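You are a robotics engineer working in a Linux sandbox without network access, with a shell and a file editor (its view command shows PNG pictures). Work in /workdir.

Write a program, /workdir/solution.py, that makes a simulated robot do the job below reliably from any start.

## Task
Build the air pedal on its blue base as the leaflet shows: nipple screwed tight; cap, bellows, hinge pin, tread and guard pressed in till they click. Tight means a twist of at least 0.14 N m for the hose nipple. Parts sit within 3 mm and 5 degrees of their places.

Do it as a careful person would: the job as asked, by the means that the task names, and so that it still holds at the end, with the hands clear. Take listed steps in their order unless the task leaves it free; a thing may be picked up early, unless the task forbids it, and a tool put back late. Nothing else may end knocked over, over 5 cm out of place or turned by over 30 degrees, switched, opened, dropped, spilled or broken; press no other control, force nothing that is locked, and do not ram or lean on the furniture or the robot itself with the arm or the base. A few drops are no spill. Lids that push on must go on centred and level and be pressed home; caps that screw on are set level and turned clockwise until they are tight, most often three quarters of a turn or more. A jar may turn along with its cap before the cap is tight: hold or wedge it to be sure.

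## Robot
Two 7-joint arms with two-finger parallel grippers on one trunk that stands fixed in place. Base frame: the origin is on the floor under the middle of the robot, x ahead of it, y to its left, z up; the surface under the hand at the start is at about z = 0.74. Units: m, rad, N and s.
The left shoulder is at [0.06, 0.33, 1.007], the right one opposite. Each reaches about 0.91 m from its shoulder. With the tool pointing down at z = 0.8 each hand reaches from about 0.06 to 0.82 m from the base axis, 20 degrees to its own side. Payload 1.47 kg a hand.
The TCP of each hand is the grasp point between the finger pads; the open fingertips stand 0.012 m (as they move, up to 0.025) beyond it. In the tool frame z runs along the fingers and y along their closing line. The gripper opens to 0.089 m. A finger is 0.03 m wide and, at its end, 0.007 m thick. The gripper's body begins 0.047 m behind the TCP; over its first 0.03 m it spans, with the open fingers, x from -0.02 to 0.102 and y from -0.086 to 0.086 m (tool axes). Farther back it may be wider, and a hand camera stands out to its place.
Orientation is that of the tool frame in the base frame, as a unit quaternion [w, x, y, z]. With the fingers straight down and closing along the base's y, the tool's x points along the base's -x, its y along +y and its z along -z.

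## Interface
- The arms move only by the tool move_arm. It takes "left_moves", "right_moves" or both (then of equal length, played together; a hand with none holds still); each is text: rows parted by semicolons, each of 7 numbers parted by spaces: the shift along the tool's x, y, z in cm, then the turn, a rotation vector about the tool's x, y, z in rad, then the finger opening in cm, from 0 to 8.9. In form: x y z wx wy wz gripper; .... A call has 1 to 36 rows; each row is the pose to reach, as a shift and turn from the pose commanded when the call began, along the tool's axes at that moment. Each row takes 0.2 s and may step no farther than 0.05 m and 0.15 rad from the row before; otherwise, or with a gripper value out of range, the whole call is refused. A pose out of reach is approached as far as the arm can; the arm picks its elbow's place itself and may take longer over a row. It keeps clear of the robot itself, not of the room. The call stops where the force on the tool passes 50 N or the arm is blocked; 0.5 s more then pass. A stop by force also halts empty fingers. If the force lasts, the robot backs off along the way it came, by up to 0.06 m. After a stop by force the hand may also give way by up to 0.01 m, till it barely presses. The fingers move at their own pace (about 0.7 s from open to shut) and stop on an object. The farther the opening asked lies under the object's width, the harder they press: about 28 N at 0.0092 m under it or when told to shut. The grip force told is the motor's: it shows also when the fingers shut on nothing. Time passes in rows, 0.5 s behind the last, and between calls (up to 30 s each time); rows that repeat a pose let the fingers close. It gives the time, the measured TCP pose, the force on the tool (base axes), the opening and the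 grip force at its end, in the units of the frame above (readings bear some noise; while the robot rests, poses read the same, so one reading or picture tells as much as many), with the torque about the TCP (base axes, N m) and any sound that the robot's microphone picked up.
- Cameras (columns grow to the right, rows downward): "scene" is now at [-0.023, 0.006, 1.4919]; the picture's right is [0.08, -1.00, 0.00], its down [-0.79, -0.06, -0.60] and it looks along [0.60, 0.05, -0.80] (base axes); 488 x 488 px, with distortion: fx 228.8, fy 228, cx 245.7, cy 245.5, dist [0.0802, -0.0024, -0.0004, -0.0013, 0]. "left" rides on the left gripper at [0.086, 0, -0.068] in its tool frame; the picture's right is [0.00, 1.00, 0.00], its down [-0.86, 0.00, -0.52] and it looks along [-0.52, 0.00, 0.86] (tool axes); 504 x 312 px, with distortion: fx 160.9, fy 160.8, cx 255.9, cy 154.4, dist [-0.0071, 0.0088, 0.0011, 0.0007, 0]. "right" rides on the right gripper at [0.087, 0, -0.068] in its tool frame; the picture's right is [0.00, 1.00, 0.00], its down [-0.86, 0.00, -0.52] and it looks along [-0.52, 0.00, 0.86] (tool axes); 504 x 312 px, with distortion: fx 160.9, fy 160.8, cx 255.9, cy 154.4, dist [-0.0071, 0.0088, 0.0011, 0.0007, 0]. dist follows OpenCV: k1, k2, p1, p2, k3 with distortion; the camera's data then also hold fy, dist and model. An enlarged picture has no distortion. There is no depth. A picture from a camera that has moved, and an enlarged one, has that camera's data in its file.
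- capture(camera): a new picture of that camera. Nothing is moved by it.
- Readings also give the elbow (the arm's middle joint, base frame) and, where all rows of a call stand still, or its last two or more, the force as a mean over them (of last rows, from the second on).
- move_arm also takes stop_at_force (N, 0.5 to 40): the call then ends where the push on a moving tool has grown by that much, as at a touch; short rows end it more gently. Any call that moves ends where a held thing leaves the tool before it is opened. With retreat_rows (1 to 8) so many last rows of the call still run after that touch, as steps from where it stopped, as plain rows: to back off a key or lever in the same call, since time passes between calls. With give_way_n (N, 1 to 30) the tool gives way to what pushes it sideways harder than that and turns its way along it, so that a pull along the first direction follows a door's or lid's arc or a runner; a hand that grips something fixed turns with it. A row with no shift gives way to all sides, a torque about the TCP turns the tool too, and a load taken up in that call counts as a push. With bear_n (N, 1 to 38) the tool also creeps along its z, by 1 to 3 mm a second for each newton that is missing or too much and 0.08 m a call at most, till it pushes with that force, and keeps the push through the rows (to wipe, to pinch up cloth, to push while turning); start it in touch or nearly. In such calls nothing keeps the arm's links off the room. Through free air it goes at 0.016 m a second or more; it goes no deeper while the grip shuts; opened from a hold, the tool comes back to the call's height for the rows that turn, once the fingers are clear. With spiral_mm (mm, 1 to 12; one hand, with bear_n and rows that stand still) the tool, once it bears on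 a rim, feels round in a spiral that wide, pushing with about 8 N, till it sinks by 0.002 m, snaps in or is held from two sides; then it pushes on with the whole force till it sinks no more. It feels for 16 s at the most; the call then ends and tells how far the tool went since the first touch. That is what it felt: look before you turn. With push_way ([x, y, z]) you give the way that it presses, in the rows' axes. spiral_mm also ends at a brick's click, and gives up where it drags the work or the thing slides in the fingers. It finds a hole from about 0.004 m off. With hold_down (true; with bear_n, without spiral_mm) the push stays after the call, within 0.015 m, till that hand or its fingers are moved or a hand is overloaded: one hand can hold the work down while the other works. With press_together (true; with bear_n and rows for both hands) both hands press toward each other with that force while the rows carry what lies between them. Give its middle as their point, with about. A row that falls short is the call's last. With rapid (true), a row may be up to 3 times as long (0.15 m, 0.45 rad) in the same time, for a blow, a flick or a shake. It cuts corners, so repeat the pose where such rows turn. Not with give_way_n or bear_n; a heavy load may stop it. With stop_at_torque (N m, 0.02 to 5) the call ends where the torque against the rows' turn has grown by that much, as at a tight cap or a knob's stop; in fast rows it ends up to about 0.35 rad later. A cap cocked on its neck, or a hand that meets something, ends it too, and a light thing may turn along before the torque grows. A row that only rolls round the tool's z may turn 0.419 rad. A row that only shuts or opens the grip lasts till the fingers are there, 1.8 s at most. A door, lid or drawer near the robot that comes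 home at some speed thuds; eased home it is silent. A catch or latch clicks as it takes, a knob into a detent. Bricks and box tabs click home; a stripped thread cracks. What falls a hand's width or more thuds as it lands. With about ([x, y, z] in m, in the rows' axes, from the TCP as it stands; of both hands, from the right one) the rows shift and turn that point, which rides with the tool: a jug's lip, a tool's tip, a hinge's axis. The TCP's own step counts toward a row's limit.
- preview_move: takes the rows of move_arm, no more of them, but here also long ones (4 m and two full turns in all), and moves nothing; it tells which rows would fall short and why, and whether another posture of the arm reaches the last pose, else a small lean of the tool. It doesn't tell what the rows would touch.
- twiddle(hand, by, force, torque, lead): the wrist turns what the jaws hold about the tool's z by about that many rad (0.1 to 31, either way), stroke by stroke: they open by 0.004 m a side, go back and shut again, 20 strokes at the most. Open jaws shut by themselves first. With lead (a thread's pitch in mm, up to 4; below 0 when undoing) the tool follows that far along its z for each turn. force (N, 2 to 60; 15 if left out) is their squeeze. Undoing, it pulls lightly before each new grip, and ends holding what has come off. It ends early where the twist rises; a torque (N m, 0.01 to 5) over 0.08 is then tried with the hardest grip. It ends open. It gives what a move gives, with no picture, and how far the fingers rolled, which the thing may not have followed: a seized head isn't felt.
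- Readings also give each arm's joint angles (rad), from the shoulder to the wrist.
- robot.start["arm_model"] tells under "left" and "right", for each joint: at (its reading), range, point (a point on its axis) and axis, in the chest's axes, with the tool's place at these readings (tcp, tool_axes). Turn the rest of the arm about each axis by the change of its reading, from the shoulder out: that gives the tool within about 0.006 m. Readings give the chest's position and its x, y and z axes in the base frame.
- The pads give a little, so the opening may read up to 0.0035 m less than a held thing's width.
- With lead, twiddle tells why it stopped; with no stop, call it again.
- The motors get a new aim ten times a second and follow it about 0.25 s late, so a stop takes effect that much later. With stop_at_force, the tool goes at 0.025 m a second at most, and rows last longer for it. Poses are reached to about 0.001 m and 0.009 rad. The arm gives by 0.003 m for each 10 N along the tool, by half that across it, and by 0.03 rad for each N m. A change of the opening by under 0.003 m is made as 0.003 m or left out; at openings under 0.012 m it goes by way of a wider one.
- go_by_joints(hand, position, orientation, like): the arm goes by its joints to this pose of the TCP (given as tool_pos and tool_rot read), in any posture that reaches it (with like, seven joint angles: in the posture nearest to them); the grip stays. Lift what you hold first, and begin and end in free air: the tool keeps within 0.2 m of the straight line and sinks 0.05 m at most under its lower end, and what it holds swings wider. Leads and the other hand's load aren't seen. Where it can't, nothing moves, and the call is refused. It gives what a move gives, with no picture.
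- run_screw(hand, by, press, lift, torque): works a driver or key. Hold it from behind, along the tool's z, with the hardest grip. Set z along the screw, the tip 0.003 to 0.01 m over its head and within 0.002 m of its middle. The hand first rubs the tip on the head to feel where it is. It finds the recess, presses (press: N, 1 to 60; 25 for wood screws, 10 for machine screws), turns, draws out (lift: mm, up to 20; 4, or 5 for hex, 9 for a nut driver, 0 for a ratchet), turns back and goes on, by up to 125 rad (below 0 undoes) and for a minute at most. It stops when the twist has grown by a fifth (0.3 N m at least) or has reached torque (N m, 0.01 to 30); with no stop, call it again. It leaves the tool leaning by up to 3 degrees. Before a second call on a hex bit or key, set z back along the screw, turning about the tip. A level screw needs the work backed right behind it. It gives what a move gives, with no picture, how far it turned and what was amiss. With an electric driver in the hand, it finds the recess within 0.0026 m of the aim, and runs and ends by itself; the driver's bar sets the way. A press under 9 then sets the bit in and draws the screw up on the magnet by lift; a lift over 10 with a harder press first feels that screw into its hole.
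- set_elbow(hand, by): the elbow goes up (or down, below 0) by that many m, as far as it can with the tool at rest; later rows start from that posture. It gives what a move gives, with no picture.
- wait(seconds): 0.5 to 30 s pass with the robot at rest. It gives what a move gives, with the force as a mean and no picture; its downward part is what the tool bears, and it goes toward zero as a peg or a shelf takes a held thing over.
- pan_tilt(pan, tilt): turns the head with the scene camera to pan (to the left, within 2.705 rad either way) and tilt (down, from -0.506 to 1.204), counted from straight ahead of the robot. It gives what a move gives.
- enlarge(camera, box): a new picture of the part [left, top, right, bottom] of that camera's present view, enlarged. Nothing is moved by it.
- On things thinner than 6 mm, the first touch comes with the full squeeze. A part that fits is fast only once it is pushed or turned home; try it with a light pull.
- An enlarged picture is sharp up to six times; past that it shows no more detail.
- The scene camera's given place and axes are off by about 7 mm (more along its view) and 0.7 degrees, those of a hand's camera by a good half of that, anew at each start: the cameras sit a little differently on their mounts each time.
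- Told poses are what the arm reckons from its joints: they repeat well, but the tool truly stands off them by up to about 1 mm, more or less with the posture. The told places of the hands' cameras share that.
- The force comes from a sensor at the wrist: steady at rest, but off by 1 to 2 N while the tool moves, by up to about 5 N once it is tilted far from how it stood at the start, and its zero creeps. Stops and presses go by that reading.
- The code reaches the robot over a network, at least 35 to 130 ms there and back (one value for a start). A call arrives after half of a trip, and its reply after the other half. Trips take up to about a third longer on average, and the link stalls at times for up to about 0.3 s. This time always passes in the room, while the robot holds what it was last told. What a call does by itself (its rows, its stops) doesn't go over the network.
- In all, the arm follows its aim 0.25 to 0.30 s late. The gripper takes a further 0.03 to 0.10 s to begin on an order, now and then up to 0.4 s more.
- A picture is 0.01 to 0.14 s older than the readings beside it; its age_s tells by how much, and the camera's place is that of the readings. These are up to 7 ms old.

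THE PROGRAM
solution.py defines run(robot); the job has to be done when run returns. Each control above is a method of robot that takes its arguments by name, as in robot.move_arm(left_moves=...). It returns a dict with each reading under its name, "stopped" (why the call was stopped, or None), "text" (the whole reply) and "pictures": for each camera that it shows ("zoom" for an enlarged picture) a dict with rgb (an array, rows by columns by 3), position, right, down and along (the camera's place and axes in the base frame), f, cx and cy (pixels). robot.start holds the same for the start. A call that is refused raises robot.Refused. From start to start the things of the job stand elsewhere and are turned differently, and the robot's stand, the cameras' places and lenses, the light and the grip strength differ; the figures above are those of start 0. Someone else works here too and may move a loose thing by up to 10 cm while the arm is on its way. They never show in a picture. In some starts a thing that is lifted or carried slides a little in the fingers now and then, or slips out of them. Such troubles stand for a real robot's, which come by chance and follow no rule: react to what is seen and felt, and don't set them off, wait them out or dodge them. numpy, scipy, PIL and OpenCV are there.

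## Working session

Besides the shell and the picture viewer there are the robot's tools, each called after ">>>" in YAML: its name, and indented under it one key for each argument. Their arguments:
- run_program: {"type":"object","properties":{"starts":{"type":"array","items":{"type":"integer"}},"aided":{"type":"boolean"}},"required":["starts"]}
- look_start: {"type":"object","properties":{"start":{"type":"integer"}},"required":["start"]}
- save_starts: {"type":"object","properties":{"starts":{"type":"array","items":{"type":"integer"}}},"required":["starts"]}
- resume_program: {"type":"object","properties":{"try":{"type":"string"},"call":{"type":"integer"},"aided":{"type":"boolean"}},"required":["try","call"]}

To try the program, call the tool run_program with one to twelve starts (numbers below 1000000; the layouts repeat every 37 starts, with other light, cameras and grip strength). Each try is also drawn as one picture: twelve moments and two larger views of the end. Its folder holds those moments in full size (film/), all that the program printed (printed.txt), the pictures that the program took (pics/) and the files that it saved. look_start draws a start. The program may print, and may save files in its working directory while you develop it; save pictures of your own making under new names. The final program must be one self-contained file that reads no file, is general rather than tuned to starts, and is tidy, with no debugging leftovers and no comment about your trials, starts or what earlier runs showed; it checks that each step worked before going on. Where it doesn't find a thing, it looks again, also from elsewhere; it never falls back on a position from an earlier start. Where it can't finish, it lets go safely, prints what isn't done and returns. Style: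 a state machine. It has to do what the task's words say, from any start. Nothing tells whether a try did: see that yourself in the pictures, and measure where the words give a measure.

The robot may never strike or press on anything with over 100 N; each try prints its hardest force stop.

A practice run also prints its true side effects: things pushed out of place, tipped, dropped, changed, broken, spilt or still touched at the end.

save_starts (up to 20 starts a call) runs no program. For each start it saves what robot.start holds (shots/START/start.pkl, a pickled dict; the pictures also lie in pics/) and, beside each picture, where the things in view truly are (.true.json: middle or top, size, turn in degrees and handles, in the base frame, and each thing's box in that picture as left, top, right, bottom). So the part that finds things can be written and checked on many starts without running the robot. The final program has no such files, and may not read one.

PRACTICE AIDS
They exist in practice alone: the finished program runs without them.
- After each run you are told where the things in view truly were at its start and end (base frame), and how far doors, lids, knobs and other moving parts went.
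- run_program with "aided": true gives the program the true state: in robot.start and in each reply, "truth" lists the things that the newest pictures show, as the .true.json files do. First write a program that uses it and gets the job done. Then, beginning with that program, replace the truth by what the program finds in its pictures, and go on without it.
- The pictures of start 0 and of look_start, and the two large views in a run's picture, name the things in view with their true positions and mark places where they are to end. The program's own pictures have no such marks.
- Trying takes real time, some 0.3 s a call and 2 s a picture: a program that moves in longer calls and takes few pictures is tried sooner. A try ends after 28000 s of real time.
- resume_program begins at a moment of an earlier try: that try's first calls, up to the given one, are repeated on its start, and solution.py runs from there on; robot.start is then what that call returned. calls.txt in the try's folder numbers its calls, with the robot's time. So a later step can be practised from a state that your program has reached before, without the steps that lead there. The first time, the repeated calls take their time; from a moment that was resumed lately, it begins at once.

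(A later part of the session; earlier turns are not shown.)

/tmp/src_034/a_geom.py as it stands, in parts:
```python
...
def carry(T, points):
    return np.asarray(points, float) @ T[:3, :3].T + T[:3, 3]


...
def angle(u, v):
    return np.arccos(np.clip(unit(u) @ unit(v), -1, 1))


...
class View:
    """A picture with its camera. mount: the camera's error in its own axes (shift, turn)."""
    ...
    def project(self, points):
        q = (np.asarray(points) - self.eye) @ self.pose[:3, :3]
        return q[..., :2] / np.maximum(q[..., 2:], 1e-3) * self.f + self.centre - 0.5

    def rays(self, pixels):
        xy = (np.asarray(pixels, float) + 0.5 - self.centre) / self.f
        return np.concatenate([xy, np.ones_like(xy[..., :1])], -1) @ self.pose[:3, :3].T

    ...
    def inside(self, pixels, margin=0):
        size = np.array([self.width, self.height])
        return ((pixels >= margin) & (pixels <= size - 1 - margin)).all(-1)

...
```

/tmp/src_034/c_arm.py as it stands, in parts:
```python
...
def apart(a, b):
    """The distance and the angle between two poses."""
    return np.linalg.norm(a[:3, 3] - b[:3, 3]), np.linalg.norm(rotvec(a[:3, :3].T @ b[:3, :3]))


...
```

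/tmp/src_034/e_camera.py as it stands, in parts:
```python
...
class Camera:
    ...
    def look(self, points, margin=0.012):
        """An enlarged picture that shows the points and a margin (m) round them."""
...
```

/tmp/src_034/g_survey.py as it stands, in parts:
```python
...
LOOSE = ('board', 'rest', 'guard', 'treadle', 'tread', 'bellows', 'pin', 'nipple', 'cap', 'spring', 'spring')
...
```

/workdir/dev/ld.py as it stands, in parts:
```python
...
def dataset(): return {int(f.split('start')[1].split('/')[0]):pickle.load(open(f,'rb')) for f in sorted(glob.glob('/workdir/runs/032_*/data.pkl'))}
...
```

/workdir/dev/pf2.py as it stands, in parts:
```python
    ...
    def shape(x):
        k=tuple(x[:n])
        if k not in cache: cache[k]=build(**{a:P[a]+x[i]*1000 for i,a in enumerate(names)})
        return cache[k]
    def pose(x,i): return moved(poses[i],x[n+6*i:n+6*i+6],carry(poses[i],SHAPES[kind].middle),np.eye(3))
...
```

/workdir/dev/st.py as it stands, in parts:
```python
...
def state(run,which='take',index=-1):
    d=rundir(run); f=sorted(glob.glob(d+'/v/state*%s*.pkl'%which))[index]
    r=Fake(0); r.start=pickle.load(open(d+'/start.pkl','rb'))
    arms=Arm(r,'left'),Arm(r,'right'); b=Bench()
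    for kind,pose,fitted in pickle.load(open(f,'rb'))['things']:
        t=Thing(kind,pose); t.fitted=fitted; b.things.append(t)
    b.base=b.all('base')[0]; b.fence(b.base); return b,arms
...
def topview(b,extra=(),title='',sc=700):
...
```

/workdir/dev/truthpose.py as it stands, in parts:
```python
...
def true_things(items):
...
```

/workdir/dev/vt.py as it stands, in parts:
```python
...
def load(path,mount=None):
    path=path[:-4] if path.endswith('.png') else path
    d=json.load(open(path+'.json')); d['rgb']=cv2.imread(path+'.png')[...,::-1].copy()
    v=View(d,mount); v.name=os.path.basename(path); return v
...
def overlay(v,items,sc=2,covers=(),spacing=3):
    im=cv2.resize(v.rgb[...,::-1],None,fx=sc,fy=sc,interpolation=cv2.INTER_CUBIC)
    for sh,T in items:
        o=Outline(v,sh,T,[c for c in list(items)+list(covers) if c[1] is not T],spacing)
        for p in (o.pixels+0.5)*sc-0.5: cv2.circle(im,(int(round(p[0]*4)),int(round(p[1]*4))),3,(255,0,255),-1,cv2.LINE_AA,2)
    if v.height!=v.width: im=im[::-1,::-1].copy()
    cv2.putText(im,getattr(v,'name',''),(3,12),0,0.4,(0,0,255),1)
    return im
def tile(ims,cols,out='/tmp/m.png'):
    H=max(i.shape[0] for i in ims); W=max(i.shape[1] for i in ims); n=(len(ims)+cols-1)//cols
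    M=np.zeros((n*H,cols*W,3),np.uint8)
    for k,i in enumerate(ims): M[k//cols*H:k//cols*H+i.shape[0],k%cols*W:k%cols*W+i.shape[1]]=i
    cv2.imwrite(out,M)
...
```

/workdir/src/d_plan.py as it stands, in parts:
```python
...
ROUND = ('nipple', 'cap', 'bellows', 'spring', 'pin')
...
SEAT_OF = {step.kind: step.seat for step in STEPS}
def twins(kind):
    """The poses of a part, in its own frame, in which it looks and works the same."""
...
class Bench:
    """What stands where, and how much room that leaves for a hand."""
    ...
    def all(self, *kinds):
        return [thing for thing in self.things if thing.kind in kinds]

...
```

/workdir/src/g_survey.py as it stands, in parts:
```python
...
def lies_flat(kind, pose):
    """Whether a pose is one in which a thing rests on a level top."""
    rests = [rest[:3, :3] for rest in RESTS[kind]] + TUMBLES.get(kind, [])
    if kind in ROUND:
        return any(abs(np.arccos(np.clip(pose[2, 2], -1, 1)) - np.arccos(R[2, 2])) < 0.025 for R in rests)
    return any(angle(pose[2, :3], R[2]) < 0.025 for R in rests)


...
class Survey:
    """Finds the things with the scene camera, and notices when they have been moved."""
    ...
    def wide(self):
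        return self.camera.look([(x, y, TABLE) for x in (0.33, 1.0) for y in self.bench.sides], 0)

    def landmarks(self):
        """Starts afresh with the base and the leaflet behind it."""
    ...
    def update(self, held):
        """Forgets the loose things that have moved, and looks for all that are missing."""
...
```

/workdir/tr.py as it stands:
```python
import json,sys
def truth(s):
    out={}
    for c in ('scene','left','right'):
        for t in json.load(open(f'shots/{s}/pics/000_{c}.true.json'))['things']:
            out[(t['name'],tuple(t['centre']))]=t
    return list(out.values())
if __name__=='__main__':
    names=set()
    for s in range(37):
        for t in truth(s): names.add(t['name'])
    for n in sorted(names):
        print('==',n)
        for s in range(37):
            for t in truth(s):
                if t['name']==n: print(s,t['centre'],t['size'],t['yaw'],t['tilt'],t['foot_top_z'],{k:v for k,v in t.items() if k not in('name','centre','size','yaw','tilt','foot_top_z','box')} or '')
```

View /workdir/start0/pics/000_scene.png

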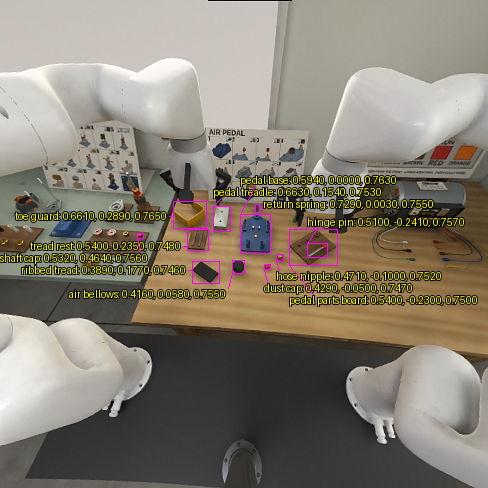

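```bash
cd /workdir; cat dev/truthpose.py; cat > dev/sv.py <<'EOF'
exec(open('/workdir/dev/ld.py').read())
D=dataset(); M=pickle.load(open('dev/mounts.pkl','rb')); ims=[]
class FakeCam(Camera):
    def __init__(s,d,mount):
        s.tiles=[View(l['data']) for l in d['log'][:3]]; w=dict(d['log'][0]['data']); w.update(f=228.8,cx=245,cy=245); s.whole=View(w); s.arm=None; s.mount=mount; s.name='scene'; s.robot=s; s.w=w; s.n=0
    def enlarge(s,camera,box):
        s.n+=1
        k=488/(box[2]-box[0]); w=dict(s.w); w.update(f=228.8*k,cx=(245-box[0])*k,cy=(245-box[1])*k); v=View(w)
        g=np.stack(np.meshgrid(np.arange(488),np.arange(488)),-1); P=v.eye+v.rays(g); out=np.zeros((488,488,3),np.uint8)+120
        c=v.eye+v.rays([244,244])
        for t in sorted(s.tiles,key=lambda t:-np.abs(t.project(c)-244).max()):
            p=t.project(P).astype(np.float32); m=t.inside(p); im=cv2.remap(cv2.GaussianBlur(t.rgb,(0,0),max(0.01,0.4*t.f/v.f)),p[...,0],p[...,1],cv2.INTER_LINEAR); out[m]=im[m]
        w['rgb']=out; return {'pictures':{'zoom':w}}
_seek=seek; sc=[]
def seek(*a,**k):
    f=_seek(*a,**k); sc.append((a[1],f.score)); return f
def err(kind,pose,c):
    e=np.linalg.norm(c.middle-carry(pose,c.shape.middle))*1000
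    a=min(np.degrees(apart(c.pose@tw,pose)[1]) for tw in (twins(kind) if kind in SEAT_OF else twins('tread')))
    if kind in ROUND: a=np.degrees(angle(c.pose[:3,2],pose[:3,2])); a=min(a,180-a) if kind=='spring' else a
    return e,a
if __name__=='__main__':
  for s in map(int,sys.argv[1:] or D):
    d=D[s]; items=d['items']+[t for l in d['log'] for t in (l['truth'] or [])]; T=true_things(d['items'])+true_things(items)
    b=Bench(); t0=time.time(); o=''; cam=FakeCam(d,M[s]['scene']); sv=Survey(cam,b); del sc[:]
    sv.landmarks(); sv.update([])
    for kind in dict.fromkeys(('base',)+LOOSE):
        o+=' '+kind[:4]+kind[6:7]+''.join(' %.2f'%x for k,x in sc if k==kind)
        if len(b.all(kind))<(('base',)+LOOSE).count(kind): o+=' NONE'
        for t in b.all(kind):
            c=min([q for q in T if q.kind==kind],key=lambda q:np.linalg.norm(q.middle-t.middle)); e,a=err(kind,t.pose,c)
            o+=('(%.0fmm %.0f°)'%(e,a) if e>4.5 or a>6 else '')+('' if lies_flat(kind,t.pose) else '[tilt %.0f]'%np.degrees(np.arccos(t.pose[2,2])))
    print(s,'%.0fs %d pics'%(time.time()-t0,cam.n),o,flush=True)
    ims+=[overlay(sv.wide(),[(t.shape,t.pose) for t in b.things],2,spacing=2)[150:850]]
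  tile(ims[:6],2)
EOF
(OMP_NUM_THREADS=1 python3 dev/sv.py 3701 3702 3707 3709 3710 3712 > /tmp/a.txt 2>&1 & OMP_NUM_THREADS=1 python3 dev/sv.py 3717 3721 3723 3728 3733 3736 > /tmp/b.txt 2>&1; wait); cat /tmp/a.txt /tmp/b.txt
```

```text
KIND={'pedal base':'base','hose nipple':'nipple','dust cap':'cap','air bellows':'bellows','return spring':'spring','pedal treadle':'treadle','hinge pin':'pin','ribbed tread':'tread','toe guard':'guard','pedal parts board':'board','tread rest':'rest'}
def true_things(items):
    out=[]; seen=set()
    byaw=[t['yaw'] for t in items if t['name']=='pedal parts board']
    for t in items:
        k=KIND.get(t['name'])
        if not k or (k,tuple(t['centre'])) in seen: continue
        seen.add((k,tuple(t['centre'])))
        y=rad(t['yaw']); lying=t['tilt']>45; mid=SHAPES[k].middle.copy()
        L=on_side(0)[:3,:3]
        if k=='base': R=rot_z(y+np.pi/2); mid=np.array([0,0,0.023])
        elif k=='nipple' and t['yaw']==-70: R=rot_z(rad(-160))@L
        elif k=='nipple': R=rot_z(y)@L if lying else np.eye(3)
        elif k=='cap': R=rot_z(y+np.pi)@L if lying else np.eye(3)
        elif k=='spring': R=rot_z(y)@L if lying else np.eye(3)
        elif k=='bellows': R=np.eye(3)
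        elif k=='treadle': R=rot_z(y+np.pi/2); mid=np.array([0.051,0,0])
        elif k=='pin': R=rot_z(rad(byaw[0]) if byaw else y)@L
        elif k=='guard': R=rot_z(y-np.pi/2)@rot_y(np.pi/2)@rot_z(np.pi) if lying else rot_z(y+np.pi/2)
        elif k=='tread': R=rot_z(y+(np.pi/2 if t['size'][0]<t['size'][1] else 0)); mid=np.array([0,0,0.0065])
        elif k=='rest': R=rot_z(y+(np.pi/2 if t['size'][0]<t['size'][1] else 0))
        else: R=rot_z(y)
        p=np.array(t['centre'])-R@mid
        if k in('base','board','rest'): p[2]=TABLE
        th=Thing(k,frame(p,R)); th.raw=t; out.append(th)
    return out
3701 21s 15 pics  base 0.82 boar 0.81 rest 0.80 guar 1.01 treae 0.85 trea 1.01(7mm 5°) bells 1.02 pin 0.93 nipp 0.85 cap 1.14 spri 0.94 1.13(0mm 89°)
3702 20s 17 pics  base 0.83 boar 0.83 rest 0.54 0.31 0.28 guar 0.97 treae 0.96 trea 1.01(2mm 12°)[tilt 12] bells 1.07 pin 0.88(5mm 16°) nipp 0.81 cap 1.17 spri 1.15 1.17
3707 20s 15 pics  base 0.87 boar 0.82 rest 0.60 guar 0.95 treae 0.91 trea 0.95(2mm 18°)[tilt 18] bells 1.12 pin 0.80(3mm 10°) nipp 0.83 cap 1.11 spri 1.15 1.08
3709 19s 15 pics  base 0.85 boar 0.84 rest 0.83 guar 1.00 treae 0.88 trea 1.12 bells 1.10 pin 0.89(5mm 6°) nipp 0.90 cap 1.14 spri 1.22 1.15
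3710 27s 17 pics  base 0.88 boar 0.86 rest 0.84 guar 1.03 treae 0.96 trea 0.98(1mm 16°)[tilt 16] bells 1.10 pin 0.91(5mm 17°) nipp 0.67 0.42 0.22[tilt 95] cap 1.15(1mm 177°) spri 1.20 1.15
3712 22s 18 pics  base 0.82 boar 0.79 rest 0.30 0.27 0.42 0.13 guar 0.96 treae 0.89 trea 1.02(4mm 11°)[tilt 11] bells 1.04 pin 0.78 nipp 0.91 cap 1.08 spri 1.17 1.14
3717 22s 18 pics  base 0.77 boar 0.77 rest 0.34 0.48 0.26 0.24 guar 1.00 treae 0.90 trea 1.08(1mm 20°)[tilt 20] bells 1.13 pin 0.90 nipp 0.78 cap 1.10 spri 1.16 1.12
3721 18s 15 pics  base 0.87 boar 0.86 rest 0.81 guar 0.88 treae 1.04 trea 1.11 bells 1.09 pin 0.86(3mm 6°) nipp 0.87 cap 1.15 spri 1.15 1.10
3723 20s 18 pics  base 0.84 boar 0.89 rest 0.33 0.29 0.56 0.22 guar 1.01 treae 0.91 trea 0.91(3mm 17°)[tilt 17] bells 1.00 pin 0.93 nipp 0.90 cap 1.14 spri 1.20 1.18
3728 30s 19 pics  base 0.61 boar 0.75 0.41 0.36(8mm 1°) rest 0.75(9mm 0°) guar 0.82(12mm 0°) treae 0.80(6mm 0°) trea 0.95(6mm 1°) bells 0.87(12mm 90°) pin 0.89(10mm 1°) nipp 0.63 0.40 0.00(14mm 1°) cap 0.95(10mm 8°) spri 1.07 1.04(15mm 0°)(8mm 0°)
3733 31s 18 pics  base 0.75 boar 0.84 rest 0.90 guar 0.96 treae 0.88 trea 1.05 bells 1.09 pin 0.93 nipp 0.56 0.37 0.26 0.23 NONE cap 1.15 spri 1.09 1.11
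3736 22s 18 pics  base 0.83 boar 0.79 rest 0.66 0.30 0.23 0.27 guar 0.95 treae 0.91 trea 0.93(6mm 18°)[tilt 18] bells 1.09(11mm 90°) pin 0.90(3mm 6°) nipp 0.87 cap 1.11 spri 1.19 1.13
```

```bash
cd /workdir; cat > /tmp/t1.py <<'EOF'
import sys
__name__='x'
exec(open('/workdir/dev/sv.py').read())
ims=[]
for s,kind in ((3736,'bellows'),(3728,'bellows'),(3733,'nipple'),(3710,'nipple'),(3710,'cap'),(3702,'pin')):
    d=D[s]; items=d['items']+[t for l in d['log'] for t in (l['truth'] or [])]; T=true_things(d['items'])+true_things(items)
    cam=FakeCam(d,M[s]['scene']); c=[t for t in T if t.kind==kind][0]; print(s,c.raw)
    v=cam.look(c.corners,0.025); others=[t for t in true_things(d['items']) if t.kind!=kind]
    f=seek(v,kind,c.pose,0.015,others,False); print(f.score,err(kind,f.pose,c))
    ims.append(overlay(v,[(c.shape,f.pose)],1,spacing=5))
tile(ims,3)
EOF
python3 /tmp/t1.py
```

```text
3736 {'name': 'air bellows', 'centre': [0.714, 0.212, 0.755], 'size': [0.044, 0.044, 0.029], 'yaw': 169.0, 'tilt': 0, 'foot_top_z': [0.74, 0.769]}
1.0903386623061901 (np.float64(10.858491851945296), np.float64(90.0126487641886))
3728 {'name': 'air bellows', 'centre': [0.449, -0.091, 0.755], 'size': [0.044, 0.044, 0.029], 'yaw': -110.0, 'tilt': 0, 'foot_top_z': [0.74, 0.769]}
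0.8766367505539632 (np.float64(11.691615142765784), np.float64(90.03063957335007))
3733 {'name': 'hose nipple', 'centre': [0.681, -0.142, 0.761], 'size': [0.024, 0.024, 0.035], 'yaw': 151.0, 'tilt': 90, 'foot_top_z': [0.749, 0.773]}
0.6050675717216009 (np.float64(2.3454205185893113), np.float64(61.11447732516318))
3710 {'name': 'hose nipple', 'centre': [0.677, -0.253, 0.752], 'size': [0.024, 0.024, 0.035], 'yaw': 80.0, 'tilt': 90, 'foot_top_z': [0.74, 0.764]}
0.7222220852262207 (np.float64(1.175316643658991), np.float64(0.7935081722970785))
3710 {'name': 'dust cap', 'centre': [0.543, -0.301, 0.747], 'size': [0.015, 0.015, 0.019], 'yaw': -173.0, 'tilt': 90, 'foot_top_z': [0.74, 0.755]}
1.153852750457792 (np.float64(1.4713878758305114), np.float64(177.39829075716403))
3702 {'name': 'hinge pin', 'centre': [0.735, -0.201, 0.757], 'size': [0.016, 0.016, 0.094], 'yaw': -73.0, 'tilt': 90, 'foot_top_z': [0.749, 0.765]}
0.8680085486178039 (np.float64(15.850498327187202), np.float64(12.608501834273714))
```

View /tmp/m.png

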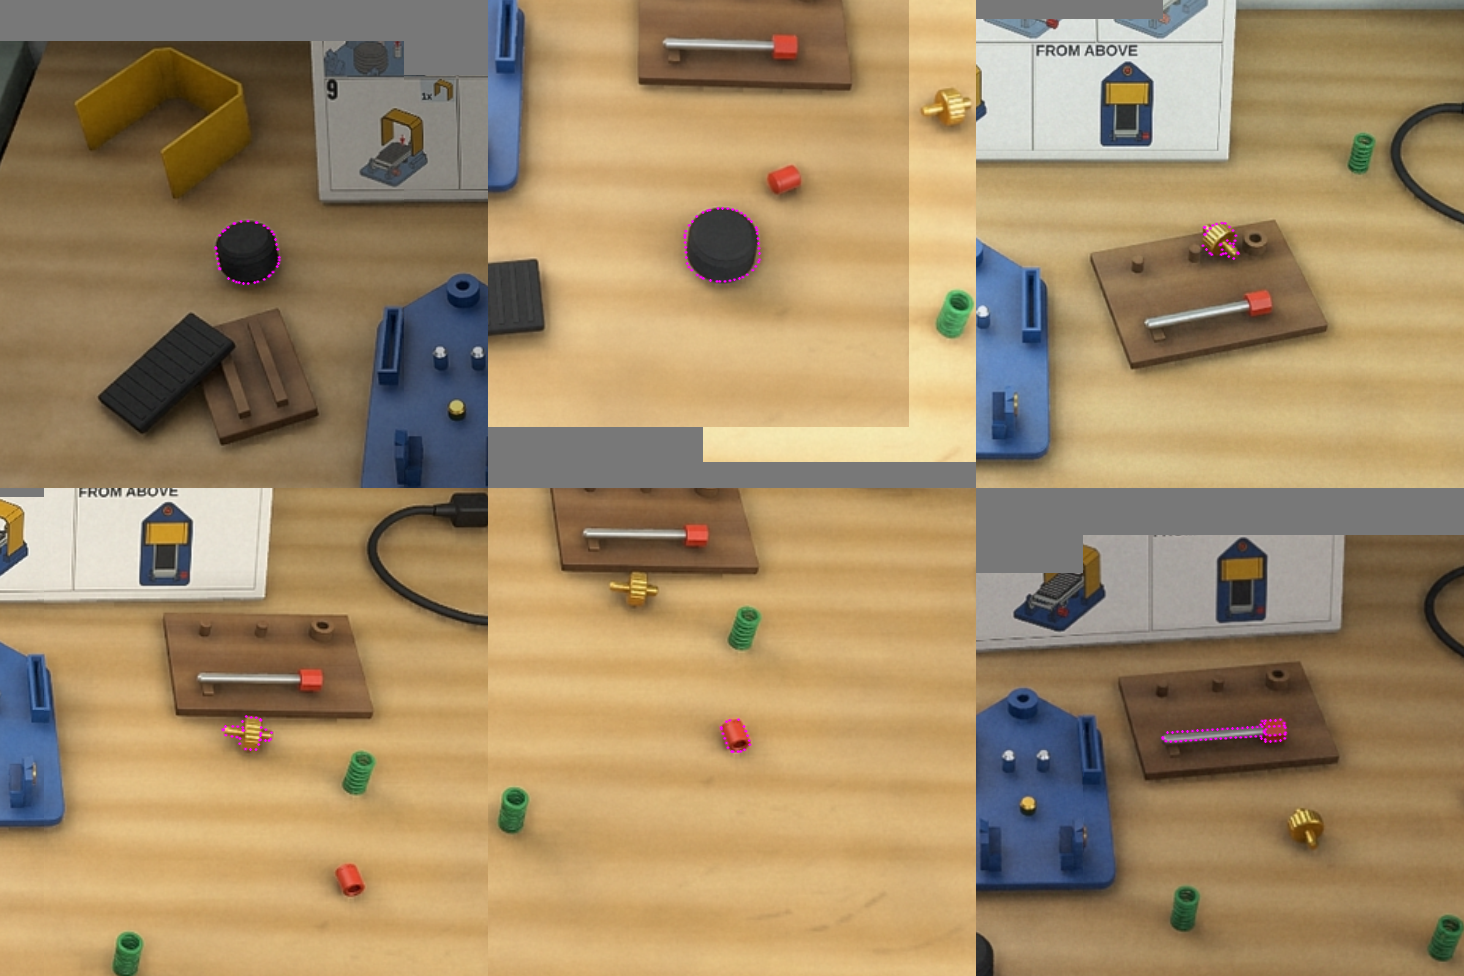

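```bash
cd /workdir; cat > /tmp/t2.py <<'EOF'
exec(open('/workdir/dev/st.py').read())
ims=[]
for r in ('34_12','34_16','34_21','34_30','34_33','34_36'):
    b,arms=state(r,'take',0); ims.append(topview(b,title=r,sc=560))
tile(ims,3)
EOF
python3 /tmp/t2.py
```

```text
(no output)
```

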